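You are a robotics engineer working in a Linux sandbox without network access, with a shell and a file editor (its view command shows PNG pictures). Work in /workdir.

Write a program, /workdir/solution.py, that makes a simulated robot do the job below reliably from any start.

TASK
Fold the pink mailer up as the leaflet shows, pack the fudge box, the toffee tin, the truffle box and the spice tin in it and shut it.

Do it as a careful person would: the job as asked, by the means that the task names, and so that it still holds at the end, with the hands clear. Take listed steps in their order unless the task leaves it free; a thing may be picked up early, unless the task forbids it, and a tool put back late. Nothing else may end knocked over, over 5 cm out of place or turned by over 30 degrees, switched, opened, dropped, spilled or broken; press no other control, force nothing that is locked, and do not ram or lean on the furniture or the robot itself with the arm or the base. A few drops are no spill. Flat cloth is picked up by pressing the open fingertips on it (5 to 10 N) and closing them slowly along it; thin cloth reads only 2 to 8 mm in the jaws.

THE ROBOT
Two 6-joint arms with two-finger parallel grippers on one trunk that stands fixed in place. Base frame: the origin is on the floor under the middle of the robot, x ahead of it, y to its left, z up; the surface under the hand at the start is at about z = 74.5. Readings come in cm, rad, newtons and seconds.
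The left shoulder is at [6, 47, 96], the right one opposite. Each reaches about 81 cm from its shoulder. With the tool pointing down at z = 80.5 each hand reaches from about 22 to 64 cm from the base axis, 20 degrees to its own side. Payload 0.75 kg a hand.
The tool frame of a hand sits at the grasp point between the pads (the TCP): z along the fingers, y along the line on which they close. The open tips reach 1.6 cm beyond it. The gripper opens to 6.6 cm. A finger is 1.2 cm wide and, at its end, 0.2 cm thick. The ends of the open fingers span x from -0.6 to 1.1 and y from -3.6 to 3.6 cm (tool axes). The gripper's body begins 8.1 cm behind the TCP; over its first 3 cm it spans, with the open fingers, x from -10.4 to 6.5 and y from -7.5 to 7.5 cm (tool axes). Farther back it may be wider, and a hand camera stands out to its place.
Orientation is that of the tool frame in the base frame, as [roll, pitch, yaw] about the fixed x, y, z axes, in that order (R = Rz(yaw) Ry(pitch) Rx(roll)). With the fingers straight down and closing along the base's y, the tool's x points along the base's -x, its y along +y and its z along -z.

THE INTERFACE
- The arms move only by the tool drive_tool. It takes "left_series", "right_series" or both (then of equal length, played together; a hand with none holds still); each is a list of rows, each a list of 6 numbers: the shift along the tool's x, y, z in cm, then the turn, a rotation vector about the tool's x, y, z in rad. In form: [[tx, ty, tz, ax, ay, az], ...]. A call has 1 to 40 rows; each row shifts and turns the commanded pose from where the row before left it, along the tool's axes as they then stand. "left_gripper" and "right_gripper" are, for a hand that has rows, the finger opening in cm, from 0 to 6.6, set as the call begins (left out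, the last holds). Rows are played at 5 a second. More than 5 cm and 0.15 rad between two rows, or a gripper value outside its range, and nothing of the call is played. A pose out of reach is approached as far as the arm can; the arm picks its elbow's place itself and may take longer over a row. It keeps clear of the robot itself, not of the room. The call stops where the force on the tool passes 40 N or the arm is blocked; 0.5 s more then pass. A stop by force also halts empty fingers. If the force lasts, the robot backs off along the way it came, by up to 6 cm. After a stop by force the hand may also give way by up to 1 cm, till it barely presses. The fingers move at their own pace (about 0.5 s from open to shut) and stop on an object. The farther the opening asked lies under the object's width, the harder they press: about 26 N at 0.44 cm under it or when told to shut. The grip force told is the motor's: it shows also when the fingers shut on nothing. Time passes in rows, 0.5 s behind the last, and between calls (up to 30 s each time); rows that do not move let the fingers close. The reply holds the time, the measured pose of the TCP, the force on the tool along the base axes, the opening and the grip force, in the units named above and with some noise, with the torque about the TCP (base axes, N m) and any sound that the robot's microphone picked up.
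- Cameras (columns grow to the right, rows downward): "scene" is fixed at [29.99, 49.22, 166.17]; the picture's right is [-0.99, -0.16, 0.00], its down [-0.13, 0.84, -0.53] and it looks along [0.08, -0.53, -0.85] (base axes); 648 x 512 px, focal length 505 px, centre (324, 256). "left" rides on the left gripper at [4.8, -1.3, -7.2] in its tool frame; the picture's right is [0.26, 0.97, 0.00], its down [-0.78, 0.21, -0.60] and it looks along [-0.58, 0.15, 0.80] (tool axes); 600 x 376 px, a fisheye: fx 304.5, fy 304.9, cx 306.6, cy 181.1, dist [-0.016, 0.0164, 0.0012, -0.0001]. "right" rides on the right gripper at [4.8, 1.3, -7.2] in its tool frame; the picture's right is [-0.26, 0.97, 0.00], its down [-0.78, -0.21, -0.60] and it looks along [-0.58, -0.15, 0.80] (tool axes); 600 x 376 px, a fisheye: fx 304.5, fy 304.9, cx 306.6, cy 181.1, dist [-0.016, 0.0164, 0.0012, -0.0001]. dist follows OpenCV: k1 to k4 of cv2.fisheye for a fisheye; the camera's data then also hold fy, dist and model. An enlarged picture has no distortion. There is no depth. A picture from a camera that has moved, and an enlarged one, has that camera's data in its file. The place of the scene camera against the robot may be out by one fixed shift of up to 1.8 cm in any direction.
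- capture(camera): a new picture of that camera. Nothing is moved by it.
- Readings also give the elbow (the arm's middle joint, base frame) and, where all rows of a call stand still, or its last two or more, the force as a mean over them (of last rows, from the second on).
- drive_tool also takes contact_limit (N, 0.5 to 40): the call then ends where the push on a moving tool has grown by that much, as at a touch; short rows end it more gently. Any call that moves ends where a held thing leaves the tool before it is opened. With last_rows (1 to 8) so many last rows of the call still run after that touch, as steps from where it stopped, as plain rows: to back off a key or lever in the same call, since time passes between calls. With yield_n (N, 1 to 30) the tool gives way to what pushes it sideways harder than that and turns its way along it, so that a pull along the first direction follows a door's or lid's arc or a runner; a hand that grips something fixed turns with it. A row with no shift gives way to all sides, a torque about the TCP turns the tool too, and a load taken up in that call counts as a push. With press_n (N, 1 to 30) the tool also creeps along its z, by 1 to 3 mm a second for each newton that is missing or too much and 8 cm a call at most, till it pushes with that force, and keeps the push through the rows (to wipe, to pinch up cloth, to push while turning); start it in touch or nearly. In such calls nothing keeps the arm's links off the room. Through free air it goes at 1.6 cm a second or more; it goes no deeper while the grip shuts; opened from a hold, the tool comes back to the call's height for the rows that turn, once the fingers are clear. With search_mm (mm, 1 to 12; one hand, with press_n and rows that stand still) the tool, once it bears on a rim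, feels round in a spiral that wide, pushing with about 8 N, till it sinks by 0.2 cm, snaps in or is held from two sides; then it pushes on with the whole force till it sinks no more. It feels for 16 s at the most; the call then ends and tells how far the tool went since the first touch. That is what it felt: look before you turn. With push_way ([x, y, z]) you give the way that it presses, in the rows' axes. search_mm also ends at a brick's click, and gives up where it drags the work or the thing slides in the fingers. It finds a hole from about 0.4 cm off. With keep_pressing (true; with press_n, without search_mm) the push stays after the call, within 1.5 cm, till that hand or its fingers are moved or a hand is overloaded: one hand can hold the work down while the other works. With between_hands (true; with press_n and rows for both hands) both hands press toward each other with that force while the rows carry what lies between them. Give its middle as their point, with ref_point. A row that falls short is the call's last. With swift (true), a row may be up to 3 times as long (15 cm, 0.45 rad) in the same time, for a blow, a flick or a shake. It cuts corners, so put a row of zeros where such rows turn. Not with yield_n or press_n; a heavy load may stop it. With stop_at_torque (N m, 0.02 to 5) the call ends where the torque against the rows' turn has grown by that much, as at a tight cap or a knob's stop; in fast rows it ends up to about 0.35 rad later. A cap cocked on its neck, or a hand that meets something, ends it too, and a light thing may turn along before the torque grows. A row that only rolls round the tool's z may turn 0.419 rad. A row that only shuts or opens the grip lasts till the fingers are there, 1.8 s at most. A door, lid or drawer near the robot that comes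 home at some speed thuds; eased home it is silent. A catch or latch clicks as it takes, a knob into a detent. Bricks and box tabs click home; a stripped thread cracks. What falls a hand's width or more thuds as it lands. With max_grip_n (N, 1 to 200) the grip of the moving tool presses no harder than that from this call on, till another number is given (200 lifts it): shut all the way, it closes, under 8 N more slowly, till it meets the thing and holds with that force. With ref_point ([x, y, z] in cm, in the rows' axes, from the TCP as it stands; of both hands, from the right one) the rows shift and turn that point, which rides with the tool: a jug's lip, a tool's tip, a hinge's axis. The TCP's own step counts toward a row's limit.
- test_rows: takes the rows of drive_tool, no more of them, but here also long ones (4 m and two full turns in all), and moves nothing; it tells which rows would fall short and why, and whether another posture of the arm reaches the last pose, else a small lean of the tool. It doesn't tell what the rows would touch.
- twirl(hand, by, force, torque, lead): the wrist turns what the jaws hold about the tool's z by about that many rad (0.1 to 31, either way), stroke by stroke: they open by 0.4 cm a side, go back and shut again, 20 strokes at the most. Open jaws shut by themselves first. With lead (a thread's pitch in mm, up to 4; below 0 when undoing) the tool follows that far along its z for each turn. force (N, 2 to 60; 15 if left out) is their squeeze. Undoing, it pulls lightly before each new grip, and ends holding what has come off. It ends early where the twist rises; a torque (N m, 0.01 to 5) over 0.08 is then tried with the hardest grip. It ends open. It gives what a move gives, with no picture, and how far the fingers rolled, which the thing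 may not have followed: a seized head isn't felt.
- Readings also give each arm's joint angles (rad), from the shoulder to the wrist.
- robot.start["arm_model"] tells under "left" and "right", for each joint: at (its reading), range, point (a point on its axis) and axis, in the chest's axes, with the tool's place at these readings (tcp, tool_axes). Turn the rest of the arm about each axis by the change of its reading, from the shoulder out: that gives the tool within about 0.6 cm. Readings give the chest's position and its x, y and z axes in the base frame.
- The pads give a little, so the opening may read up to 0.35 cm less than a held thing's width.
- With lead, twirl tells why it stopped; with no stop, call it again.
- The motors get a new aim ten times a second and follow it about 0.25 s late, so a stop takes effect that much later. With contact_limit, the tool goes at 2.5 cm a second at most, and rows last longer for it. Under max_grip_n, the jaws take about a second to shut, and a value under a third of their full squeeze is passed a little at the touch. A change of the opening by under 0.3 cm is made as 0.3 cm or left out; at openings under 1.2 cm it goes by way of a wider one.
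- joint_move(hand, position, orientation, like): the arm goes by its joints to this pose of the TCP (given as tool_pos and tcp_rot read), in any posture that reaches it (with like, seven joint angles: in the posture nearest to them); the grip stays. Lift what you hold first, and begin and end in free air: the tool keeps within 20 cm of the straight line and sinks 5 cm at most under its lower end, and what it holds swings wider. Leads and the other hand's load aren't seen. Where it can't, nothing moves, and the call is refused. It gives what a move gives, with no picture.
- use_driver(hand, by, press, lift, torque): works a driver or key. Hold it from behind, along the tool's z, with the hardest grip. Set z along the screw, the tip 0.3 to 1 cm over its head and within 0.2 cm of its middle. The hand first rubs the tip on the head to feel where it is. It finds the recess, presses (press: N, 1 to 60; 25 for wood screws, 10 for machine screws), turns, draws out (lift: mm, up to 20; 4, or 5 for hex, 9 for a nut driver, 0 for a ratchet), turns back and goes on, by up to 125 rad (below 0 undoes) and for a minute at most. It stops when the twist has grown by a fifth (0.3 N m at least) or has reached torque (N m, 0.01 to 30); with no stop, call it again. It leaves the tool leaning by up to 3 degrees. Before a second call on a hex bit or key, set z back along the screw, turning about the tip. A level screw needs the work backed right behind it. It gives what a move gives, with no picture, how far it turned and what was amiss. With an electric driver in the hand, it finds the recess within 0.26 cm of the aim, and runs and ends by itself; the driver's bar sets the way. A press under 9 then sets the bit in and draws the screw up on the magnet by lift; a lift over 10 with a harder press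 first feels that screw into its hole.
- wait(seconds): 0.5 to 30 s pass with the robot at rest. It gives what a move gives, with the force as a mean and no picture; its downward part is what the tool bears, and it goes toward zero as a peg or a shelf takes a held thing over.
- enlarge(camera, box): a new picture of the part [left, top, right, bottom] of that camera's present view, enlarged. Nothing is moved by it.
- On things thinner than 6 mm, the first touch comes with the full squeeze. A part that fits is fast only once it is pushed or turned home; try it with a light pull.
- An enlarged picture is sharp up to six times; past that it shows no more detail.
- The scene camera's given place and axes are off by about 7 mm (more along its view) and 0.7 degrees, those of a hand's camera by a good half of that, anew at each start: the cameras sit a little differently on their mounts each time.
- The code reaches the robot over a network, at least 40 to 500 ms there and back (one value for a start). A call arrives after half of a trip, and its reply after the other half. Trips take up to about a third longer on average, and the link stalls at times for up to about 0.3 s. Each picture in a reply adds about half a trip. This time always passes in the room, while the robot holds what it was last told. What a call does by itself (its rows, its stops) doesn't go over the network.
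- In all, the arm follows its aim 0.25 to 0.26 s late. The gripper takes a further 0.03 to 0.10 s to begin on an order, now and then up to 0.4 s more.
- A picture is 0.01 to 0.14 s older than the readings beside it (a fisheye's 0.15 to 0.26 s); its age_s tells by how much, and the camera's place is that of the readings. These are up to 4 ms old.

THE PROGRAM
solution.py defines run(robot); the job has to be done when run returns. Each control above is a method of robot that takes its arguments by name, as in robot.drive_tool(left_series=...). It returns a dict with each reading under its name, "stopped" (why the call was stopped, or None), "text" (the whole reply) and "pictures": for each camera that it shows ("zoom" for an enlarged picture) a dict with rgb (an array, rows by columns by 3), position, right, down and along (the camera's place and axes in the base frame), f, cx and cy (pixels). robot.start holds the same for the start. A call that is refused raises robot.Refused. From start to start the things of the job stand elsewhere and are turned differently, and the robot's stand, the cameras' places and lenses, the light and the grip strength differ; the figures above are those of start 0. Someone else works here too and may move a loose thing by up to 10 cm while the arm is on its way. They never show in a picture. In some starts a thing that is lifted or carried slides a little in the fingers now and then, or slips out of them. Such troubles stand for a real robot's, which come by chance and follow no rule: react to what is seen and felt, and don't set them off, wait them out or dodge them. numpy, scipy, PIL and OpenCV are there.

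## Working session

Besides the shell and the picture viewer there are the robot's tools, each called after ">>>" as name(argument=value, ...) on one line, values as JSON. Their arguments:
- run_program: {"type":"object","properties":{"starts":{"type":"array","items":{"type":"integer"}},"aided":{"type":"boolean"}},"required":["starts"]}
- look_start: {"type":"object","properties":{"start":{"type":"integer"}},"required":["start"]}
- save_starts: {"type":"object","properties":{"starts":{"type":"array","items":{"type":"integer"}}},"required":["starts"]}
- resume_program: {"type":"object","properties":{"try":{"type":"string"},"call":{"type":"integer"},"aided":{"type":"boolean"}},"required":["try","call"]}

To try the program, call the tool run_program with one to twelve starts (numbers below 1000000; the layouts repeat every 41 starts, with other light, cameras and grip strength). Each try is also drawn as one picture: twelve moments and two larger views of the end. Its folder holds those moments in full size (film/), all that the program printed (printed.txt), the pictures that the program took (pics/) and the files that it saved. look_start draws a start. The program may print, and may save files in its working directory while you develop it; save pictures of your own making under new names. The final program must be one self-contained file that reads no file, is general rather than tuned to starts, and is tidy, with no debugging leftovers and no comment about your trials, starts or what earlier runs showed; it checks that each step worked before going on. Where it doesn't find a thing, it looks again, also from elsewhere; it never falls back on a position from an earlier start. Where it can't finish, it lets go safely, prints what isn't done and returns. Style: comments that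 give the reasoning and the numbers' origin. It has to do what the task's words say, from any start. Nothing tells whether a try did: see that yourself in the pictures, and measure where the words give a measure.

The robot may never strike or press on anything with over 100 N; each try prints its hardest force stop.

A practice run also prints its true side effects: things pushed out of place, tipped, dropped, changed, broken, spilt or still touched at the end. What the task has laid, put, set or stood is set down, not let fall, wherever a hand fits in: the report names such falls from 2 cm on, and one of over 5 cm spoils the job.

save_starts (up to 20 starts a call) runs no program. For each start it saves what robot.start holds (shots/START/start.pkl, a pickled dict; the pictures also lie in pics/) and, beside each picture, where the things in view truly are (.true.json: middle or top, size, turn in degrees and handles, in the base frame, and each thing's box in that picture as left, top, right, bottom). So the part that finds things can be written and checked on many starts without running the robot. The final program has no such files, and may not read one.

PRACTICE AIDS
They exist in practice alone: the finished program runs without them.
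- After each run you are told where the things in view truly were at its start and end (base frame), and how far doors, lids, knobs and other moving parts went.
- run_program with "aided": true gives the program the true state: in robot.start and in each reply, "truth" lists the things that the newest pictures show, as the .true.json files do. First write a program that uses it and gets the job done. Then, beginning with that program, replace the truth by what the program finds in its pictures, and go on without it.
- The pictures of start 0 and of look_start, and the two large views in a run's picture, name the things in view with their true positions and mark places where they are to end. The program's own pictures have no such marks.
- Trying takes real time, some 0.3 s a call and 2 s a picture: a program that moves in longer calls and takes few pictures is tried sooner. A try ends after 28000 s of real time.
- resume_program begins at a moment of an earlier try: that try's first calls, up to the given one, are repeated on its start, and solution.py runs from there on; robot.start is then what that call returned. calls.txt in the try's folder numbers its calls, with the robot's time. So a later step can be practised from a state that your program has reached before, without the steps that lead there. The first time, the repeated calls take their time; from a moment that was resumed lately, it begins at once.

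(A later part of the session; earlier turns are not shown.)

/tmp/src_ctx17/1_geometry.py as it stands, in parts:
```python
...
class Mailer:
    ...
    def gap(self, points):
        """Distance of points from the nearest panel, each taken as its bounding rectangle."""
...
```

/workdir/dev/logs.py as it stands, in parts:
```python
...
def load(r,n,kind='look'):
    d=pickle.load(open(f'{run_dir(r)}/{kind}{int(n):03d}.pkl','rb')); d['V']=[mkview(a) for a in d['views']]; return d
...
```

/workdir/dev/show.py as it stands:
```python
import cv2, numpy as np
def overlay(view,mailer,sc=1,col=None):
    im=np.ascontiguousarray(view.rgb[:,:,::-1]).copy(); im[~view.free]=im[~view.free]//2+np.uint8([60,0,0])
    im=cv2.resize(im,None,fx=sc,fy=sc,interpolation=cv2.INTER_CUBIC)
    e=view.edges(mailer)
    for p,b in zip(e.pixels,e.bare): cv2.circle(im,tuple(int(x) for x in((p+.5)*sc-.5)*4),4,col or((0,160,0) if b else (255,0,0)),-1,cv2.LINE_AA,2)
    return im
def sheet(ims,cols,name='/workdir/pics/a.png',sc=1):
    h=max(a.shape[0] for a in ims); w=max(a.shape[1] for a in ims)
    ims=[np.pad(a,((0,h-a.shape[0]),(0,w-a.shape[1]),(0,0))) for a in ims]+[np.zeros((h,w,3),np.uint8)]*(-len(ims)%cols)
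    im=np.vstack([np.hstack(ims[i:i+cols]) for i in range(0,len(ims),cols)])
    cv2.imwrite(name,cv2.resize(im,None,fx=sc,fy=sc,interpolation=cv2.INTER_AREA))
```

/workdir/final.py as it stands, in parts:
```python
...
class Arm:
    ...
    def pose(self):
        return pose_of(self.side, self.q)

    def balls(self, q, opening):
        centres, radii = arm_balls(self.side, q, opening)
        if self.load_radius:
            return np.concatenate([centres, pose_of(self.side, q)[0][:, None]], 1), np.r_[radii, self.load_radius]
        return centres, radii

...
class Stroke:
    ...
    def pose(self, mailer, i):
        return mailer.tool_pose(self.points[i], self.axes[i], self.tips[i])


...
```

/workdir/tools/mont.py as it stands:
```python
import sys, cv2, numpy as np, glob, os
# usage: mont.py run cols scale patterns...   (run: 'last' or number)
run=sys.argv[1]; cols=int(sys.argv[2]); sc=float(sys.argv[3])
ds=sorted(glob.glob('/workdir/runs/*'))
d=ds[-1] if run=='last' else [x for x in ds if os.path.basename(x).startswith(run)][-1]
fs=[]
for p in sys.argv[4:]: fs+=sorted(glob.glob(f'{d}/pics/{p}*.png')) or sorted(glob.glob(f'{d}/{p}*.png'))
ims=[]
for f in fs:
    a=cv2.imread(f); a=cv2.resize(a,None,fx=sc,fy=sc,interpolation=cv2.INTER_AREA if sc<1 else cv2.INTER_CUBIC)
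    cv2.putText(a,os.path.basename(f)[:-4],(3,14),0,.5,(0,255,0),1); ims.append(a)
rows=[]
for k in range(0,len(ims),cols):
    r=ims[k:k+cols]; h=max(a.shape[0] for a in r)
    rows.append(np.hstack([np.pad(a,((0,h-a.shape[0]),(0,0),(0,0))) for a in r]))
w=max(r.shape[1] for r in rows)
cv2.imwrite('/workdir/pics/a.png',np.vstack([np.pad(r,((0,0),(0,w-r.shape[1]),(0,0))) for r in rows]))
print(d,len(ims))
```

```bash
cd /workdir; for s in 1 7; do echo == $s; cut -c1-220 runs/139_start$s/printed.txt | head -60; done
```

```text
== 1
calibrated 17 31.6 [ 22.9  -9.8 -17.7] [23.6,-9.5,-18] 
   [ 1.2 -0.2 -0.  -3.9  3.1 -1.7] [ 0.5 -0.1 -0.2] lag [[3, -15, -4, -9, -4, 1], [3, 14, 7, 4, 6, 8]]
   [ 0.8  0.3  0.2  0.1 -0.4  0.7] [-0.7  0.1  0.1] lag [[-1, -12, -6, 8, -2, -10], [5, 15, 6, 8, 4, -1]]
scan 4 [-0.9 -0.2] [-0.8 -0.4] [-0.6  0.5] [-0.8  0.5]
pry 0 l2.3 l0.4 r6.7 r0.5:  43 t87 [23.7,-10.0,-19]  | 0.81 [-0.7 -0.3  0.3] 
pry 1 l2.3 l0.4 r6.7 r0.5:  63 t130 [24.0,-10.1,-22] LB=26 | 0.78 [-0.7 -0.2  1.2] 
tilt 2 l2.4 r6.5 r0.5:  76 t160 [24.3,-10.3,-23] back=52~ LB=3 | 0.77 [-0.7 -0.2  1.2] 
   NOTE 79
drag 0: Trying again: stopped in row 15 (right hand): the force on the tool passed its limit at 40 N (the readings are from after the stop); the commanded pose is now the measured one
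 86 t182 [30.5,-6.5,-14]  | 0.83 [-0.9 -0.2  0.7] 
drag 1:  93 t198 [36.2,-4.2,-4]  | 0.79 [-0.7 -0.2  0.8] 
pry 0 l1.2 l0.2 r1.2 r0.3:  113 t240 [36.2,-4.3,-4] LF=23 | 0.79 [-0.7 -0.1  1. ] 
   NOTE 121
tilt 1 l1.2 r1.2 r0.3: Trying again: stopped in row 1 (right hand): the force on the tool passed its limit at 40 N (the readings are from after the stop); the commanded pose is now the measured one
 128 t277 [36.0,-5.1,-4] front=59 LF=3 | 0.74 [-0.7 -0.1  1.2] 
fold_ear 0 l0.5:  136 t302 [36.0,-5.1,-4] LB=82 | 0.72 [-1.  -0.3  1.8] 
fold_ear 0 l0.5:  144 t327 [36.0,-5.2,-4] front=48 LF=83 | 0.78 [-0.7 -0.2  1.2] 
fold_ear 0 r0.5:  152 t354 [36.0,-4.9,-3] RB=77 | 0.79 [-1.2 -0.1  1. ] 
fold_ear 0 r0.7:  160 t379 [36.2,-4.6,-3] RF=84 | 0.77 [-0.6 -0.1  1.2] 
lift_side 0 l2.0:  177 t418 [36.1,-3.9,-1] front=60 LO=48 | 0.78 [-0.8 -0.1  1.1] 
lift_side 0 r2.5:  194 t460 [36.7,-4.1,0] RO=43 | 0.77 [-0.7 -0.1  0.7] 
turn 0:  203 t488 [35.4,-0.6,179] back=51 | 0.68 [-0.7 -0.2  0.4] 
 209 t504 [26.0,0.1,180] back=72 RF=81 | 0.73 [-0.8 -0.1  1.3] 
     211 follow r[ 1.5 10.1  7.6]g0.0 [25.9,0.1,180] front=84 LO=84 LB=88 LF=89 RB=77 RF=81
     212 carry l[-4.  -5.6  2. ]g0.2 [24.2,0.1,180] front=84 LO=85 LB=89 LF=89 RF=81
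     213 push l[-5.6 -5.6  2. ]g0.2 [24.0,0.1,180] front=85 LO=85 LB=89 LF=89 RO=39 RF=81
     214 push l[-5.4 -5.6  2. ]g0.2 [23.7,0.1,180] front=84 LO=85 LB=89 LF=89 RO=39 RF=81
     215 back_against_slab l[-5.8 -5.8  2. ]g0.2 [24.1,0.2,180] front=84 LO=84 LB=88 LF=89 RO=39 RF=81
     216 follow r[1.4 7.3 3.4]g3.7 [24.3,0.3,180] front=84 back=83 LO=90 LT=84 LI=48 LB=93 LF=90 RO=39 RF=81
     217 follow r[1.6 8.  0.8]g3.1 [24.2,0.3,180] front=84 back=84 LO=89 LT=87 LI=74 LB=89 LF=89 RO=39 RF=81
   NOTE 218 stopped in row 3 (right hand): the held thing left the tool; the comma
     219 follow r[1.7 9.  1.1]g1.0 [24.2,0.0,180 TILT1] front=85 LO=90 LT=70 LI=110 LB=90 LF=90 RO=39 RF=81
     220 set_grip r[1.7 9.  1.1]g0.8 [24.2,0.0,180 TILT1] front=85 LO=90 LT=70 LI=110 LB=90 LF=90 RO=39 RF=81
     221 push r[1.6 9.  0.9]g0.9 [24.3,0.0,180] front=84 LO=90 LT=71 LI=109 LB=90 LF=90 RO=39 RF=81
     222 push r[1.7 9.1 0.3]g0.9 [24.2,0.0,180 TILT1] front=84 LO=90 LT=74 LI=106 LB=90 LF=90 RO=39 RF=81
     223 let_go r[1.4 8.7 0.5]g4.0 [24.4,0.2,180] front=84 LO=90 LT=73 LI=106 LB=90 LF=90 RO=39 RB=77 RF=81
 226 t538 [24.3,0.1,180] LO=90 LT=73 LI=106 LB=90 | 0.59  VIS LT=93/73 LI=93/106 LB=82/90
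 228 t542 [24.3,0.1,180] LO=90 LT=73 LI=106 LB=90 | 0.60 [-0.5 -0.4  0.6] VIS LT=58/73 LB=84/90 LF=83/90
   NOTE 230 heard: click, click
     230 follow r[-2.4  8.6  6. ]g0.0 [24.3,0.1,180] front=84 LT=80 LI=99 RO=39
turn 0 r0.5 r0.1:  238 t564 [34.0,-0.3,179] front=87 back=86 LT=81 LI=69~ | 0.72 [-0.8 -0.1  1. ] 
 241 t574 [32.7,-0.2,173 TILT11] front=87 back=86 LT=81 LI=78~ | 0.37 [ 0.3 -0.1  6.7] VIS back=76/86 LT=107/81
 244 t595 [32.6,-0.2,173 TILT12] front=87 back=86 LT=81 LI=82~ LF=97~ | 0.41 [-0.8  0.   2.1] VIS back=76/86 LO=82/90 LT=100/81 RF=74/82
lock_second_side 0: Trying again: the wall is not between the fingers
 254 t628 [45.2,1.9,512] back=91 lid=15 LT=81 LI=98 | 0.28 [   2.4    6.9 -179.5] VIS back=77/91 lid=-1/15 LT=90/81
 257 t632 [45.2,1.8,512] back=91 LT=81 LI=98 | 0.27 [   2.6    7.3 -179.5] VIS back=77/91 RO=45/38
 260 t635 [45.2,1.8,512] back=91 LT=81 LI=98 | 0.25 [   3.2    8.8 -179.5] VIS back=76/91 LT=90/81
 263 t639 [45.2,1.8,152] back=91 LT=81 LI=98 | 0.20 [   3.2    8.7 -179.6] VIS back=76/91
GAVE UP the mailer cannot be made out
== 7
calibrated 19 30.3 [ 27.4 -14.    5.5] [27.9,-13.7,5] 
   [ 0.3  0.3 -0.2 -1.9  1.1  1.8] [-0.4 -0.4  0.3] lag [[0, -15, -3, -1, -6, 5], [3, 18, 6, -1, 5, 12]]
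   [ 0.9  0.2 -0.1 -2.3  1.5 -1.1] [-0.4  0.3  0.8] lag [[-2, -12, -7, -1, -4, 0], [2, 19, 8, 4, 5, 3]]
scan 8 [-0.5 -0.5] [-0.5 -0.1] [-0.6  0. ] [-0.6 -0.1]
pry 0 l1.3 l0.2 r8.1 r0.4:  51 t87 [28.0,-13.8,5] LB=24 | 0.78 [-0.5 -0.1  0.1] 
tilt 1 l1.3 r8.5 r0.4:  64 t118 [28.1,-13.8,5] back=53 LB=3 | 0.83  
drag 0:  71 t134 [36.2,-6.8,10] back=47~ | 0.84  
pry 0 l4.9 l0.2 r1.0 r0.3:  91 t171 [36.2,-6.8,10] RF=25 | 0.81  
   NOTE 99
tilt 1 l5.0 l0.3 r1.0: Trying again: stopped in row 1 (left hand): the force on the tool passed its limit at 40 N (the readings are from after the stop); the commanded pose is now the measured one
 106 t204 [36.0,-5.9,10] front=59 RF=3 | 0.77 [-0.5 -0.4 -0.5] 
fold_ear 0 l0.8:  114 t227 [35.9,-6.1,10] LB=81 | 0.76 [-0.6 -0.4 -0.1] 
fold_ear 0 l1.1:  122 t251 [35.9,-6.4,10] front=48 LF=78 | 0.80  
fold_ear 0 r0.5:  130 t276 [36.0,-6.4,11] RB=81 | 0.77 [-0.8 -0.4 -0.2] 
fold_ear 0 r0.5:  138 t300 [36.0,-6.4,11] RF=82 | 0.80  
lift_side 0 l1.3:  155 t339 [36.1,-5.6,10] front=59 LO=48 | 0.79  
lift_side 0 r1.7:  172 t376 [36.4,-5.6,10] RO=46 | 0.77  
turn 0:  181 t403 [35.5,-0.6,178] RO=42 | 0.69  
 187 t417 [25.6,0.2,180] back=74 | 0.70 [-0.5 -0.2  0.6] 
     189 follow r[ 1.5 10.2  7.2]g0.0 [25.5,0.2,180] front=85 LO=86 LB=88 LF=89
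     190 carry l[-4.2 -5.4  2.2]g0.2 [24.0,0.2,180] front=86 LO=86 LB=89 LF=89
     191 push l[-6.  -5.4  2.2]g0.2 [23.9,0.2,180] front=87 LO=86 LB=89 LF=89
     192 push l[-5.5 -5.3  2.2]g0.2 [23.5,0.1,180] front=87 LO=87 LB=89 LF=89
     193 back_against_slab l[-5.6 -5.3  2.2]g0.2 [23.5,0.1,180] front=84 LO=87 LB=89 LF=89
     194 follow r[1.1 7.6 3.2]g3.6 [23.6,0.3,179] front=84 LO=90 LT=90 LI=48 LB=90 LF=92
     195 follow r[1.4 8.1 0.6]g3.0 [23.6,0.3,179] front=84 LO=89 LT=91 LI=70 LB=89 LF=89
   NOTE 196 stopped in row 3 (right hand): the held thing left the tool; the comma
     197 follow r[1.6 9.1 1. ]g1.0 [23.6,0.1,180] front=84 LO=90 LT=75 LI=104 LB=90 LF=90
     198 set_grip r[1.6 9.1 1.1]g0.8 [23.6,0.2,180] front=84 LO=90 LT=76 LI=104 LB=90 LF=90
     199 push r[1.6 9.1 1. ]g0.9 [23.7,0.1,180] front=84 LO=90 LT=76 LI=104 LB=90 LF=90
   NOTE 200 heard: click, click
     200 push r[1.6 9.2 0.8]g0.9 [23.6,0.1,180] front=85 LO=90 LT=80 LI=100 LB=90 LF=90
     201 let_go r[1.6 9.3 0.7]g4.0 [23.8,0.2,180] front=86 LO=90 LT=80 LI=99 LB=90 LF=90
 204 t449 [23.8,0.2,180] LO=90 LT=80 LI=99 LB=90 LF=90 | 0.62 [-0.5 -0.4 -0. ] VIS LT=2/80 LI=-2/99 LB=83/90
 206 t453 [23.8,0.2,180] LO=90 LT=80 LI=99 LB=90 LF=90 | 0.63 [-0.5 -0.4 -0.1] VIS LT=109/80 LI=77/99 LB=83/90 LF=83/90
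     208 follow r[-2.4  8.5  6.1]g0.0 [23.7,0.1,180] front=86 RO=42
turn 0 r0.5 r0.1:  216 t478 [33.4,0.2,180] front=87 back=87 LI=72~ LF=83~ | 0.67 [-0.5 -0.2 -0.1] VIS LT=66/91
 219 t488 [31.4,-0.4,170 TILT9] front=87 back=87 LI=82~ | 0.31 [-0.8 -0.   0.5] VIS back=80/87 RF=76/82
 222 t503 [31.4,-0.4,169 TILT9] front=87 back=87 LI=84~ | 0.43 [-0.9 -0.1  1.4] VIS back=80/87 LO=84/90 RF=73/82
lock_second_side 0: Trying again: the wall is not between the fingers
 232 t541 [33.9,5.6,163] back=91 RF=82 | 0.67 [-0.5 -0.3 -0.4] 
turn 0:  241 t558 [33.6,0.5,179]  | 0.69  
 247 t570 [33.6,0.7,179]  | 0.72  
     249 follow l[  1.8 -10.    7.2]g0.0 [33.9,0.4,178] front=90 RO=84
     250 follow l[ 1.4 -7.2  3.8]g3.7 [33.9,0.4,178] RO=90 RT=100 RI=26 RB=90 RF=90
     251 follow l[ 1.8 -7.7  1. ]g3.0 [34.0,0.4,178] RO=90 RT=99 RI=60 RB=90 RF=90
     252 follow l[ 1.7 -8.6  1.2]g0.9 [34.0,0.4,178] RO=90 RT=71 RI=110 RB=90 RF=90
     253 set_grip l[ 1.7 -8.7  1.2]g0.8 [34.0,0.4,178] RO=90 RT=71 RI=110 RB=90 RF=90
     254 push l[ 1.7 -8.6  1.2]g0.9 [34.0,0.4,178] RO=90 RT=72 RI=108 RB=90 RF=90
   NOTE 255 heard: click, click
     255 push l[ 1.9 -8.8  0.4]g0.9 [34.0,0.5,178] RO=90 RT=81 RI=99 RB=90 RF=90
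     256 let_go l[ 1.7 -8.6  0.5]g4.0 [34.0,0.4,178] RO=90 RT=81 RI=98 RF=90
 259 t594 [34.0,0.4,178] RO=90 RT=81 RI=98 | 0.68 [-0.6 -0.3 -0.3] VIS RB=84/90
 261 t603 [34.0,0.5,178] RO=90 RT=81 RI=98 | 0.68 [-0.5 -0.3 -0.5] VIS RI=108/98 RB=83/90
     263 follow l[-2.6 -8.6  6. ]g0.0 [34.0,0.5,178] 
turn 0 l0.9 l0.2:  269 t618 [34.0,0.5,178]  | 0.67 [-0.5 -0.2  0. ] 
 272 t627 [34.0,0.5,178]  | 0.68 [-0.6 -0.2  0.2] 
turn 0:  281 t654 [37.1,0.6,360]  | 0.68  
 found fudge box 2 [0.1 0.2 0. ] [-0.4 -0.3] hover [-0.2 -0.1] 3.9    NOTE 292
pack_item 0: Trying again: stopped in row 9 (left hand): the force on the tool passed its limit at 54 N (the readings are from after the stop); the commanded pose is now the measured one
```

View /workdir/runs/139_start3/film.png

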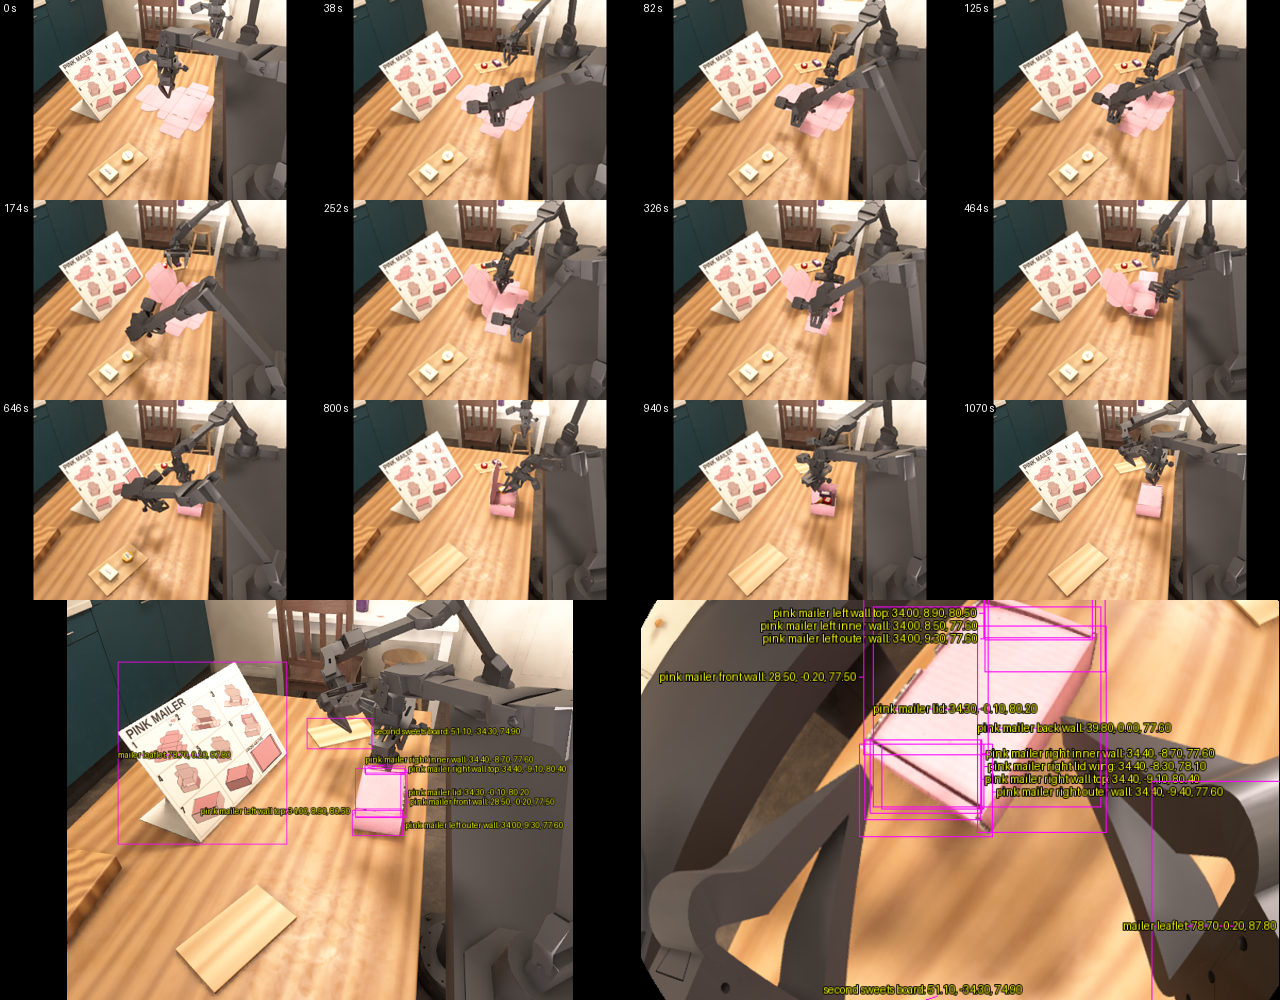

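```bash
cd /workdir; sed -n 212,234p runs/139_start7/calls.txt | cut -c1-200; ls runs/139_start7/pics | tail -70 | tr '\n' ' '; cat src/5_look.py
```

```text
212 473.3 s drive_tool
213 475.1 s drive_tool
214 478.5 s drive_tool
215 478.5 s capture
216 478.7 s capture
217 488.3 s drive_tool
218 488.3 s capture
219 488.4 s capture
220 502.9 s drive_tool
221 503.0 s capture
222 503.1 s capture
223 528.7 s drive_tool
224 530.5 s drive_tool
225 532.0 s drive_tool
226 533.0 s drive_tool
227 534.6 s drive_tool
228 535.5 s drive_tool
229 537.1 s drive_tool
230 540.7 s drive_tool
231 540.7 s capture
232 540.9 s capture
233 544.6 s drive_tool
234 546.4 s drive_tool
217_left.json 217_left.png 218_right.json 218_right.png 224_right.json 224_right.png 243_right.json 243_right.png 245_right.json 245_right.png 255_left.json 255_left.png 256_right.json 256_right.png 258_left.json 258_left.png 259_right.json 259_right.png 262_left.json 262_left.png 263_right.json 263_right.png 273_left.json 273_left.png 274_right.json 274_right.png 282_left.json 282_left.png 283_right.json 283_right.png 290_left.json 290_left.png 303_left.json 303_left.png 305_left.json 305_left.png 312_left.json 312_left.png 313_right.json 313_right.png 316_left.json 316_left.png 317_right.json 317_right.png 325_left.json 325_left.png 326_right.json 326_right.png 328_left.json 328_left.png 331_left.json 331_left.png 333_left.json 333_left.png 349_left.json 349_left.png 350_right.json 350_right.png 352_left.json 352_left.png 353_right.json 353_right.png 355_left.json 355_left.png 356_right.json 356_right.png 358_left.json 358_left.png 359_right.json 359_right.png 
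# ----------------------------------------------------------------------------------- looking

def viewpoint(arm, target, distance, tilt, bearing, roll=0):
    """Tool pose from which the camera sees the target just beyond the open fingertips."""
    axes = lean(arm.side, tilt, bearing, roll)
    return target - axes @ (distance * rot(Y, -19) @ Z + arm.mount[0]), axes


class Eyes(Hands):
    """Keeps the model of the mailer and of the things up to date."""

    def __init__(self, robot):
        super().__init__(robot)
        self.hopes = {}

    def view(self, arm):
        return View(arm, self.robot.capture(camera=arm.name)['pictures'][arm.name], self.other(arm))

    def can_go(self, arm, pose, room=3):
        q = joints_for(arm.side, *pose)
        return joint_margin(q) > 0.1 and self.gaps(arm, q[None], OPEN, joints_for(-arm.side, *self.parking(self.other(arm))))[0] > room

    def retire(self, poses):
        """Takes the open hands to poses in free air and makes sure of the robot's aim there."""
        self.travel(poses, dict.fromkeys(poses, OPEN))
        for arm in poses:
            if arm.adrift or arm.flipped or np.abs(arm.measured - arm.commanded - JOINT_LAG.mean(0)).max() > 0.05:
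                self.anchor(arm)

    def calibrate(self):
        """Finds the flat blank and, from views of it in unlike postures, how the joints' zeros and the
        cameras' mounts are off. That takes the fingertips' error from several millimetres to about one."""
        wide = np.r_[8.0, 8.0, 20.0] ** 2
        estimate = np.r_[self.mailer.vector(), np.zeros(24)]
        covariance = np.diag(np.r_[wide, np.full(len(CREASES), 0.1), ARM_ERRORS ** 2, ARM_ERRORS ** 2])
        # Target on the blank (u, v), distance, tilt, bearing, roll.
        postures = [((7, 14), 36, 0, 90, 0), ((6, 12), 22, 50, 90, 0), ((12, 11), 22, 35, 30, 0), ((8, 13), 20, 20, 60, -90),
                    ((14, 11), 24, 30, 45, 180), ((4, 13), 20, 25, 100, 90), ((12, 10), 26, 40, 70, 0)]
        good = dict.fromkeys(self.arms, 0)
        for turn, ((u, v), *posture) in enumerate(postures * 2):
            if turn >= len(postures) and min(good.values()) >= 4:
                break
            poses = {arm: viewpoint(arm, self.mailer.to_base((u, 0, 0)) + v * arm.side * Y, *posture) for arm in self.arms}
            poses = {arm: pose for arm, pose in poses.items() if self.can_go(arm, pose)}
            try:
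                self.retire({arm: poses.get(arm, self.parking(arm)) for arm in self.arms})
            except Setback:
                continue
            for arm in poses:
                view, results = self.view(arm), []
                for spread, reach in ((0, (0, 0)), (1, (12, 36))):      # where it was, else wherever it has been put
                    guess, prior = estimate.copy(), covariance.copy()
                    prior[:3, :3] += spread * np.diag(wide)
                    if spread or not good[arm]:
                        guess[:3] = locate([view], self.mailer, *reach).vector()[:3]
                    new, new_covariance, found = fit([view], guess, estimate, prior, (20, 14, 10, 7, 5, 3, 3))
                    surprise = (new - estimate) @ np.linalg.solve(prior, new - estimate)
                    results.append((found - 0.01 * surprise - 0.15 * spread, new, new_covariance))
                    view.place(arm.errors)
                merit, new, new_covariance = max(results, key=lambda result: result[0])
                if merit > 0.35:
                    estimate, covariance, good[arm] = new, new_covariance, good[arm] + 1
                    self.mailer = Mailer(*estimate[:3])
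                    for each in self.arms:
                        each.errors = estimate[errors_of(each.side)]
            if self.room.leaflet is None and any(good.values()):
                self.room.note_leaflet(self.mailer)
        if min(good.values()) < 3:
            raise GiveUp('the flat mailer was not found')

    def outlooks(self, arm, mailer, holder):
        """Poses from which the arm can look at the mailer, with the information that each would give."""
        moved = np.isin(EDGE_PANEL, [NAMES.index(name) for name in self.hopes] or EDGE_PANEL)
        target = (mailer.rim()[moved].mean(0) + mailer.to_base((2, 0, 3))) / 2
        poses = [viewpoint(arm, target, *posture) for posture in
                 itertools.product((27, 35), (15, 35, 52, 66), (15, 45, 75, 105, 135), (0, -90, 90, 180))]
        q = joints_for(arm.side, *(np.array(part) for part in zip(*poses)))
        beside = holder.q if holder else joints_for(-arm.side, *self.parking(self.other(arm)))
        near = np.abs(q - arm.q).max(1)
        usable = np.flatnonzero((joint_margin(q) > 0.1) & (self.gaps(arm, q, OPEN, beside) > 3))
        return [(poses[i], q[i], Camera(arm, q[i] - arm.errors[:6], [holder] * bool(holder)).information(mailer), 0.1 * near[i])
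                for i in usable]

    def vantage(self, holder, known):
        """The poses of the free hands that leave least doubt, given the inverse covariance known so far."""
        mailer, chosen = self.mailer.folded(self.hopes), {}
        options = {arm: self.outlooks(arm, mailer, holder) for arm in self.arms if arm is not holder}
        enough = np.r_[0.1, 0.1, 0.5, np.full(len(CREASES), 1.5)]
        for arm in [*options, *options]:        # each in turn, then once more in view of the other's choice
            fellow = chosen.get(self.other(arm))
            if options[arm]:
                q, information, costs = (np.array(part) for part in list(zip(*options[arm]))[1:])
                left = np.linalg.inv(known + information + (fellow[2] if fellow else 0)).diagonal(0, 1, 2)
                costs = costs + np.log1p(left / enough ** 2).sum(1)
                if fellow:
                    costs += 99 * (self.gaps(arm, q, OPEN, fellow[1]) < 3)
                chosen[arm] = options[arm][costs.argmin()]
        return {arm: chosen[arm][0] if arm in chosen else self.parking(arm) for arm in options}

    def look(self, holder=None):
        """Fits the mailer to new pictures, from further places as long as they leave it in doubt."""
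        views, errors = [], np.r_[self.left.errors, self.right.errors]
        known = np.diag(doubts(self.mailer, self.hopes) ** -2)
        for turn in range(4):
            poses = self.vantage(holder, known)
            try:
                self.retire(poses)
            except Setback:
                pass
            new = [self.view(arm) for arm in poses]
            known = known + sum(view.information(self.mailer.folded(self.hopes)) for view in new)
            views = views[-2:] + new
            sighting = self.interpret(views, errors)
            if sighting.found > 0.4 and (sighting.doubts.max() < 4 or turn):
                self.mailer, self.hopes = sighting.mailer.trued(), {}
                return
        raise GiveUp('the mailer cannot be made out')

    def interpret(self, views, errors):
        return interpret(views, self.mailer, self.hopes, errors)

    def spot(self, item, views, middle, reach):
        """Notes where the item lies, on a board or beside it, if the views show it near this middle."""
        match, top, yaw = max((Overview(views, np.r_[middle[:2], ground + item.size[2]], reach).find(item)
                               for ground in (BOARD_TOP, TABLE)), key=lambda result: result[0])
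        if match > GOOD_MATCH:
            item.top, item.yaw = np.r_[top[:2], self.room.ground(top) + item.size[2]], yaw
        return match > GOOD_MATCH

    def scan(self, items):
        """Searches the table for these items from ever more places, each on its own side first."""
        views = []
        places = ((36, 33, 0, 90), (42, 36, 15, 20), (50, 38, 25, 60), (32, 26, 20, 20), (36, 16, 10, 60), (50, 18, 20, 45), (42, 50, 10, 20))
        for turn, (x, y, tilt, bearing) in enumerate(places):
            poses = {arm: viewpoint(arm, np.array([x, y * arm.side, TABLE]), 38, tilt, bearing) for arm in self.arms}
            poses = {arm: pose for arm, pose in poses.items() if self.can_go(arm, pose)}
            try:
                self.retire(poses)
            except Setback:
                continue
            views += [self.view(arm) for arm in poses]
            for middle_y in (36, 0, -36)[:(turn > 0) + 2 * (turn > 3)]:
                items = [item for item in items if not self.spot(item, views[-8:], (42, middle_y * item.side), 24)]
            if not items:
                return
        raise GiveUp(f'the {items[0].name} was not found')

    def survey(self):
        self.scan(self.room.items)
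        self.room.note_boards()

    def find_item(self, item):
        """Looks for the item round where it last was, from several sides because of glare, and then everywhere."""
        arm, views = self.arms[int(item.top[1] < 0)], []
        for posture in ((8, 20), (35, 90), (35, 10), (20, 60, -90), (50, 60)):
            pose = viewpoint(arm, item.top, 28, *posture)
            if self.can_go(arm, pose):
                self.retire({arm: pose, self.other(arm): self.parking(self.other(arm))})
                views.append(self.view(arm))
                if len(views) > 1 and self.spot(item, views, item.top, 13):
                    return
        self.scan([item])
```

```bash
cd /workdir; tools/py dev/logs.py 139_start7 0.8 216 219 222; ls runs/139_start7/film; cat dev/logs.py | head -30
```

```text
216 [32.9,-0.0,180] front=87 back=88 LO=90 LT=66 LI=72 LB=89 LF=83 RO=42 RB=83 RF=83 0.67 | truth [33.4,0.2,180] front=87 back=87 LO=90 LT=91 LI=88~ LB=90 LF=90~ RO=42 RB=82 RF=82
219 [30.6,-0.4,171] front=89 back=80 LO=85 LT=83 LI=82 LB=92 LF=87 RO=43 RB=86 RF=76 0.31 | truth [31.4,-0.4,170 TILT9] front=87 back=87 LO=90 LT=91 LI=88~ LB=90 LF=90~ RO=42 RB=82 RF=82
222 [30.5,-0.5,170] front=90 back=80 lid=-2 LO=84 LT=96 LI=84 LB=94 LF=87 RO=42 RB=83 RF=73 0.43 | truth [31.4,-0.4,169 TILT9] front=87 back=87 LO=90 LT=91 LI=88~ LB=90 LF=90~ RO=42 RB=82 RF=82
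00_0s.png
01_30s.png
02_59s.png
03_94s.png
04_124s.png
05_158s.png
06_204s.png
07_269s.png
08_333s.png
09_469s.png
10_594s.png
11_725s.png
from wrap import *
from show import *
import glob
def mkview(a):
    pic={**a['pic'],'rgb':cv2.imdecode(a['pic']['rgb'],1)}
    arm=pickle.loads(a['arm']); fix([arm]); return F.View(arm,pic,pickle.loads(a['other']))
def run_dir(r): return sorted(glob.glob(f'/workdir/runs/{"" if r=="last" else r}*'))[-1]
def load(r,n,kind='look'):
    d=pickle.load(open(f'{run_dir(r)}/{kind}{int(n):03d}.pkl','rb')); d['V']=[mkview(a) for a in d['views']]; return d
if __name__=='__main__':
    ims=[]
    for n in sys.argv[3:]:
        d=load(sys.argv[1],n); m,f,_=F.interpret(d['V'],d['before'],d['hopes'],d['errors']); print(n,fmt(m),round(f,2),'| truth',fmt(d['truth']))
        ims+=[overlay(v,m) for v in d['V']]
    sheet(ims,2,sc=float(sys.argv[2]))
```

View /workdir/pics/a.png

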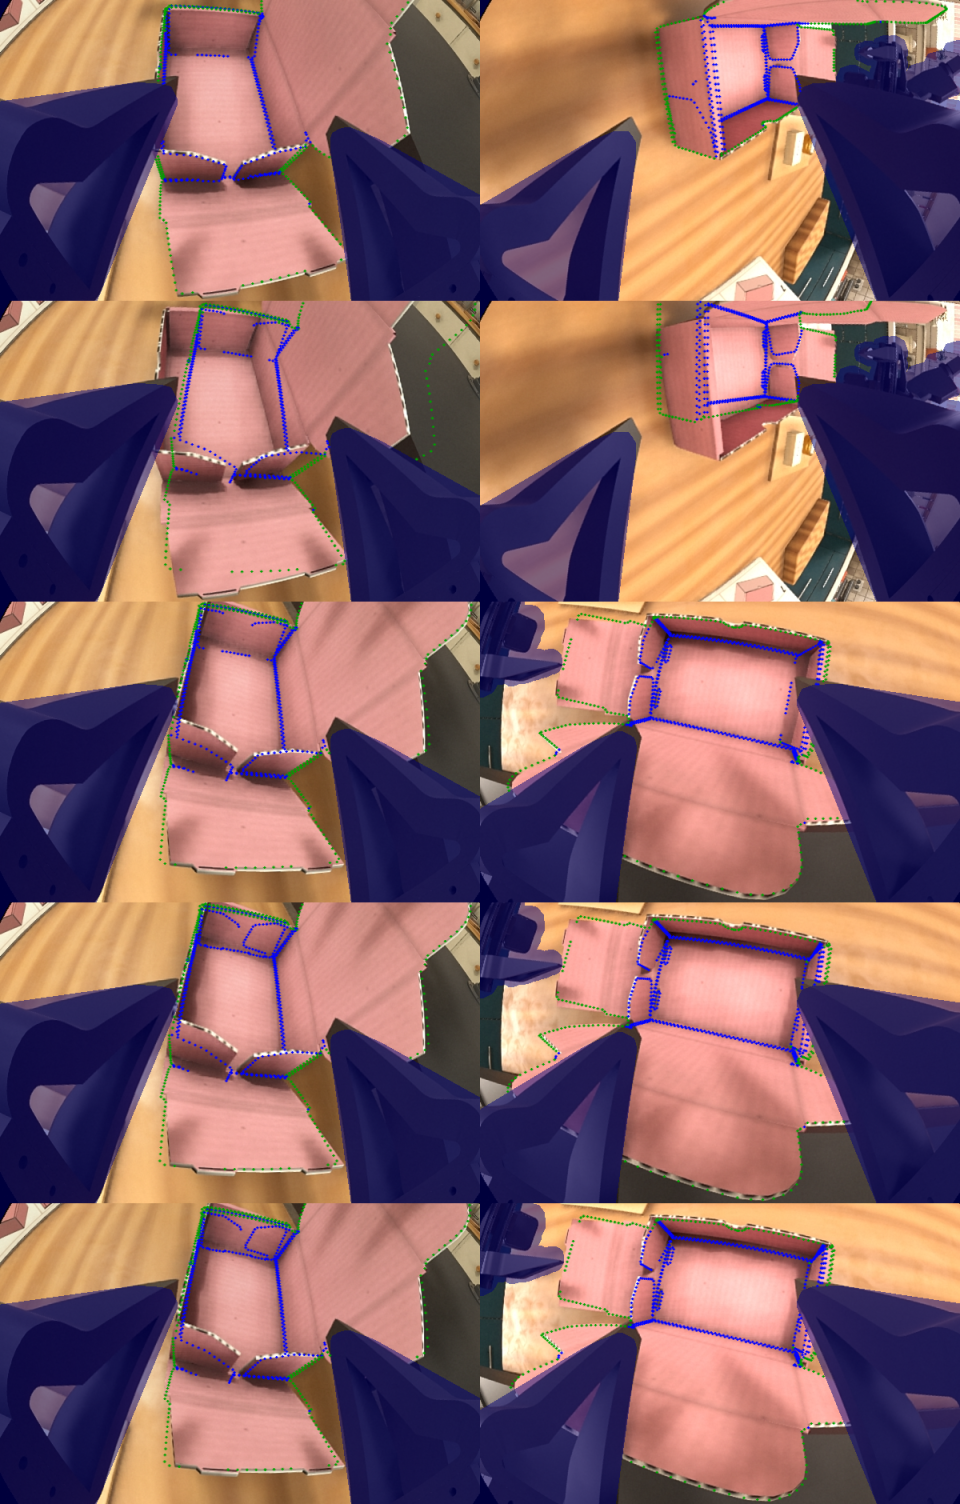

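```bash
cd /workdir; cat > /tmp/w/a.py <<'EOF'
import sys; sys.path.insert(0,'/workdir/dev')
from logs import *
for r,ns in (('139_start7',(216,219,222)),('139_start1',(238,241,244))):
  for n in ns:
    d=load(r,n); T=d['truth']
    for a in d['views'][-2:]:
        arm=pickle.loads(a['arm']); c,rad=arm.balls(arm.q[None],F.OPEN); g=d['before'].gap(c)[0]-rad; g2=T.gap(c)[0]-rad
        print(r,n,arm.name,arm.pose()[0],np.degrees(arm.q),'gap',round(g.min(),1),g.argmin(),round(g2.min(),1),c[0,g2.argmin()],rad[g2.argmin()],len(rad))
EOF
tools/py /tmp/w/a.py; grep -n "def hand_balls" -A48 src/1_geometry.py; grep -n "def gap" -A16 src/1_geometry.py
```

```text
139_start7 216 left [34.6 12.6 88.5] [-26.6  26.9 114.8 -82.8  65.  -42.6] gap 4.4 5 3.1 [30.9 14.2 89.3] 0.55 53
139_start7 216 right [ 32.  -17.4  88.1] [ 25.3  16.2 123.8  70.   56.4 -40.5] gap 10.4 12 3.9 [ 31.2 -15.   90.7] 0.45 53
139_start7 219 left [34.5 12.8 88.6] [-26.4  26.5 115.4 -83.3  64.9 -42.5] gap 4.6 5 2.9 [30.8 14.3 89.5] 0.55 53
139_start7 219 right [25.  -2.8 95.1] [ 79.3  16.7  96.2 -38.6  57.  -96.8] gap 5.8 39 -0.3 [24.4  0.8 94.9] 0.45 53
139_start7 222 left [34.7 12.8 88.9] [-26.3  26.1 115.2 -83.1  64.9 -42.7] gap 4.8 5 2.8 [31.  14.3 89.8] 0.55 53
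139_start7 222 right [24.9 -2.6 95.1] [ 79.4  16.9  95.7 -38.5  56.9 -97.1] gap 5.9 39 -0.3 [24.4  1.  94.9] 0.45 53
139_start1 238 left [39.5 17.5 90. ] [ -20.8   22.6  106.9  -61.5   63.  -150. ] gap 10.1 1 10.9 [38.6 15.9 93.7] 0.55 53
139_start1 238 right [ 32.5 -10.5  88. ] [ 35.1  21.1 114.4  71.5  50.8 -31.8] gap 3.2 2 3.5 [31.4 -8.8 91.6] 0.55 53
139_start1 241 left [19.6 10.2 90.6] [ -86.1    7.9  119.2   46.    50.5 -101. ] gap 7.2 0 6.6 [20.6 13.7 90.2] 0.45 53
139_start1 241 right [39.6 -4.3 92.2] [35.4 46.8 57.9 50.3 88.8 72.8] gap 8.5 12 8.8 [36.7 -6.6 92.1] 0.45 53
166:def hand_balls(side, opening):
167-    """The hand as balls (x, y, z, radius) in tool axes; the sizes are read off its pictures."""
168-    finger = ((1.2, (0.2,), 0.35, 0.45), (2.4, (-0.45, 0.6), 0.7, 0.55), (3.6, (-0.9, 0.8), 1.0, 0.7),
169-              (5.0, (-1.4, 1.0), 1.35, 0.9), (6.8, (-2, 0, 1.6), 1.7, 1.05), (8.3, (-1, 1), 1.7, 1.1))
170-    fingers = [(x, sign * (opening / 2 + y), 1.6 - back, radius)
171-               for sign in (1, -1) for back, xs, y, radius in finger for x in xs]
172-    rail = [(x, y, -8.7, 1.6) for x in (-0.8, 0.8) for y in np.linspace(-6.4, 6.4, 7)]
173-    bracket = [(-9.3, -0.8, -11.3, 2.3), (-9.3, 0.8, -11.3, 2.3), (-7.6, 0, -12.7, 2.5), (-4.5, 0, -12.2, 1.6)]
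174-    camera = [(5.3, -1.3 * side, -8, 1.5), (3.3, -side, -9, 1.2)]
175-    return np.array(fingers + rail + bracket + camera + [(0, 0, -12, 3.3), (0, 0, -16, 3.3), (0, 0, -20, 3.6)])
176-
177-
178-def arm_balls(side, q, opening):
179-    """Centres (n, balls, 3) and radii of the balls of hand and forearm at the joint angles q (n, 6)."""
180-    position, axes, elbow, wrist, _ = chain(side, q)
181-    hand = hand_balls(side, opening)
182-    forearm = wrist[:, None] + np.linspace(0.15, 1, 6)[:, None] * (elbow - wrist)[:, None]
183-    centres = position[:, None] + hand[:, :3] @ np.swapaxes(axes, 1, 2)
184-    return np.concatenate([centres, forearm], 1), np.r_[hand[:, 3], np.full(6, 4.0)]
185-
186-
187-def ball_gap(centres, radii, others, other_radii):
188-    """Least gap between each of n sets of balls (n, a, 3) and the set others (b, 3)."""
189-    middle = others.mean(0)
190-    a, b = (centres - middle).astype(np.float32), (others - middle).astype(np.float32)
191-    distance = np.sqrt(np.maximum((a ** 2).sum(-1)[..., None] + (b ** 2).sum(-1) - 2 * a @ b.T, 0))
192-    return ((distance - other_radii).min(-1) - radii).min(-1)
193-
194-
195-# ------------------------------------------------------------------------------- the mailer
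196-
197-# The flat blank, measured in pictures from above. Its frame lies in the middle of the floor's
198-# underside: u toward the lid, v to the left, w up. A panel has a parent, a point of its crease,
199-# the direction in which it extends from the crease, and an outline; it folds upward.
200-CARD = 0.3
201-HALF_DEPTH, WALL_HEIGHT, LID_LENGTH = 5.65, 5.85, 10.92
202-LID_ROOT = HALF_DEPTH + WALL_HEIGHT
203-FLAP_ROOT = LID_ROOT + LID_LENGTH
204-CHAIN = ('outer', 'top', 'inner')        # the three panels of a side wall
205-
206-
207-def on_side(side, part):
208-    return ('left ' if side > 0 else 'right ') + part
209-
210-
211-def cut_blank():
212-    def mirrored(outline):
213-        return [(u, -v) for u, v in outline[::-1]]
214-
365:    def gap(self, points):
366-        """Distance of points from the nearest panel, each taken as its bounding rectangle."""
367-        least = np.full(points.shape[:-1], 99.0)
368-        for name, turn, shift, (low, high) in zip(NAMES, *self.frames(), PANEL_BOX):
369-            local = (points - shift) @ turn
370-            beside = np.maximum(np.maximum(low - local[..., :2], local[..., :2] - high), 0)
371-            if name.endswith('wing'):       # its rear corner is cut away
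372-                beside[..., 0] = np.maximum(beside[..., 0], 0.7 * (np.abs(local[..., 1]) - local[..., 0] + 2.5))
373-            least = np.minimum(least, np.sqrt((beside ** 2).sum(-1) + (local[..., 2] - CARD / 2) ** 2) - CARD / 2)
374-        return least
375-
376-Traceback (most recent call last):
  File "/tmp/w/a.py", line 5, in <module>
    d=load(r,n); T=d['truth']
  File "/workdir/dev/logs.py", line 9, in load
    d=pickle.load(open(f'{run_dir(r)}/{kind}{int(n):03d}.pkl','rb')); d['V']=[mkview(a) for a in d['views']]; return d
                  ~~~~^^^^^^^^^^^^^^^^^^^^^^^^^^^^^^^^^^^^^^^^^^^^^
FileNotFoundError: [Errno 2] No such file or directory: '/workdir/runs/139_start12/look244.pkl'
```

```bash
cd /workdir; sed -i 's|def run_dir(r): return|def run_dir(r): return f"/workdir/runs/{r}" if os.path.isdir(f"/workdir/runs/{r}") else|' dev/logs.py; sed -n 281,300p runs/139_start7/calls.txt; tools/py tools/mont.py 139_start7 3 0.7 '303_*' '305_*' '312_*' '313_*' '325_*' '326_*'; cat src/3_items.py
```

```text
281 654.5 s capture
282 658.3 s drive_tool
283 658.4 s capture
284 661.4 s drive_tool
285 661.5 s capture
286 668.1 s drive_tool
287 668.2 s capture
288 670.0 s drive_tool
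289 673.2 s drive_tool
290 674.8 s drive_tool
291 678.6 s drive_tool
292 680.8 s drive_tool
293 682.2 s drive_tool
294 687.5 s drive_tool
295 689.2 s drive_tool
296 690.2 s drive_tool
297 691.8 s drive_tool
298 692.8 s drive_tool
299 694.4 s drive_tool
300 703.6 s drive_tool
/workdir/runs/139_start7 6

# ---------------------------------------------------------------------- the things to be packed

BOARD_TOP, BOARD_HALF = TABLE + 0.8, np.array([10.0, 6.0])
GOOD_MATCH = 0.42       # the things themselves reach 0.55 and more, corners of boards and leaflet 0.3


class Item:
    """A box or tin: its size, its tint (log red/green and green/blue less the table's), the side on which it
    is laid out, its place (u, v) in the mailer and the leans about v and u that get a hand there."""

    def __init__(self, name, size, tint, side, berth, leans):
        self.name, self.size, self.tint, self.side, self.berth, self.leans = name, size, tint, side, berth, leans
        self.is_round, self.top, self.yaw, self.packed = size[0] == size[1], None, 0.0, False

    def outline(self, yaw):
        """Points round the top, eight in each quarter, and the outward direction at each."""
        ways = np.radians(yaw + (np.arange(32) * 11.25 if self.is_round else np.repeat((0, 90, 180, 270), 8)))
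        out = np.c_[np.cos(ways), np.sin(ways)]
        across, along = (np.repeat(np.tile(sizes, 2), 8)[:, None] / 2 for sizes in (self.size[:2], self.size[1::-1]))
        shifts = np.tile(np.linspace(-0.85, 0.85, 8), 4)[:, None] * (not self.is_round)
        return across * out + along * shifts * out[:, ::-1] * (-1, 1), out


def items_to_pack():
    """In the order of packing: a box at each end and the tins in a row between them."""
    return [Item('fudge box', (6.2, 4.0, 2.0), (-0.21, -0.25), 1, (0, 5.2), (22, 17)),
            Item('toffee tin', (4.6, 4.6, 2.0), (-0.04, 0.16), 1, (2.8, 0), (33, 0)),
            Item('truffle box', (6.6, 3.6, 2.1), (0.14, -0.5), -1, (0, -5.3), (22, 17)),
            Item('spice tin', (4.6, 4.6, 2.0), (0.26, -0.02), -1, (-2.1, 0), (10, 0))]


class Overview:
    """The views laid onto one level square, in which only what lies at its height comes out sharp."""

    CELL, WAYS = 0.2, np.radians(np.arange(0, 180, 15))

    def __init__(self, views, middle, reach):
        steps = np.arange(-reach - 4, reach + 4, self.CELL)
        self.middle, self.reach, self.first = middle, reach, middle[:2] + steps[0]
        grid = middle + np.stack(np.meshgrid(steps, steps, [0], indexing='ij'), -1)[:, :, 0]
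        cos, sin = (way(self.WAYS).astype(np.float32)[:, None, None, None] for way in (np.cos, np.sin))
        self.edges, self.tints, total = 0, [], 0.3
        for view in views:
            pixels = view.project(grid).astype(np.float32)
            logs, free = (cv2.remap(image, pixels, None, cv2.INTER_LINEAR) for image in (view.logs, np.float32(view.free)))
            free = cv2.erode(free, np.ones((5, 5))) * np.where(logs.min(2) > np.log(275), 0.2, 1)      # glare shows nothing
            colours = np.dstack([-np.diff(logs, axis=2), 0.6 * logs.mean(2)])
            along_x, along_y = (cv2.Sobel(colours, -1, 1 - i, i) for i in (1, 0))
            steep = np.linalg.norm(cos * along_x + sin * along_y, axis=3)
            strength = (steep - np.roll(steep, len(steep) // 2, 0)).clip(0) / 0.25
            self.edges, total = self.edges + free * strength / np.sqrt(1 + strength ** 2), total + free
            self.tints.append(np.where(free[..., None] > 0.5, colours[..., :2] - view.wood, 0))
        self.edges /= total

    def find(self, item):
        """How well the best place fits the item's outline and tint, from 0 to 1, with its top and its yaw there."""
        way, tints = unit(item.tint), np.array(self.tints)
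        tinted = (np.clip(2 * tints @ way / np.linalg.norm(item.tint) - 0.4, 0, 1) * np.exp(-(tints @ (way[1], -way[0])) ** 2 / 0.04)).max(0)

        def fits(places, yaw, edges, order):
            points, out = item.outline(yaw)
            rim, within = (np.moveaxis(places[:, None] + points - inset * out - self.first, -1, 0) / self.CELL for inset in (0, 0.3))
            ways = np.broadcast_to(np.round(np.arctan2(out[:, 1], out[:, 0]) / self.WAYS[1]) % len(self.WAYS), rim[0].shape)
            quarters = map_coordinates(edges, [ways, *rim], order=order).reshape(-1, 4, 8).mean(2)
            return (quarters + 0.05).prod(1) ** 0.25 * (0.3 + 0.7 * map_coordinates(tinted, within, order=0).mean(1))

        steps = np.arange(-self.reach, self.reach, 0.4)
        places = self.middle[:2] + np.array(list(itertools.product(steps, steps)))
        yaws = [0] if item.is_round else range(0, 180, 9)
        widened = np.array([cv2.dilate(layer, np.ones((3, 3))) for layer in self.edges])
        rough = np.array([fits(places, yaw, widened, 0) for yaw in yaws])
        turn, place = np.unravel_index(rough.argmax(), rough.shape)
        best = search(lambda pose: fits(pose[None, :2], pose[2], self.edges, 1)[0], (*places[place], yaws[turn]), (0.2, 0.2, 4 * (not item.is_round)))
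        return fits(best[None, :2], best[2], self.edges, 1)[0], np.r_[best[:2], self.middle[2]], best[2]


class Room:
    """What stands on the table besides the mailer."""

    def __init__(self):
        self.items, self.boards, self.leaflet, self.in_hand = items_to_pack(), [], None, None

    def note_leaflet(self, blank):
        """It stands a few centimetres behind the flat blank and leans back."""
        flap = blank.rim()[EDGE_PANEL == NAMES.index('flap')]
        self.leaflet = np.array([flap[:, 0].max() + 4, flap[:, 1].mean(), TABLE])

    def note_boards(self):
        """Each board lies lengthwise under its two things."""
        for side in (1, -1):
            a, b = (item.top for item in self.items if item.side == side)
            self.boards.append(((a + b) / 2, rot(Z, np.degrees(np.arctan2(*(a - b)[1::-1])))))

    def beside_boards(self, points):
        return np.min([np.linalg.norm(np.maximum(np.abs((points - middle) @ axes[:, :2]) - BOARD_HALF, 0), axis=-1)
                       for middle, axes in self.boards] + [np.full(points.shape[:-1], 99.0)], axis=0)

    def ground(self, point):
        return TABLE if self.boards and self.beside_boards(point) > 0 else BOARD_TOP

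    def gap(self, points):
        gap = np.hypot(self.beside_boards(points), np.maximum(points[..., 2] - BOARD_TOP, 0))
        for item in self.items:
            if item.top is not None and not item.packed and item is not self.in_hand:
                beside = np.maximum(np.linalg.norm((points - item.top)[..., :2], axis=-1) - item.size[0] / 2 - 0.3, 0)
                gap = np.minimum(gap, np.hypot(beside, np.maximum(points[..., 2] - item.top[2], 0)))
        if self.leaflet is not None:
            before = (points - self.leaflet) @ rot(Y, 30) @ -X
            gap = np.minimum(gap, np.maximum(before, np.abs(points[..., 1] - self.leaflet[1]) - 24))
        return gap
```

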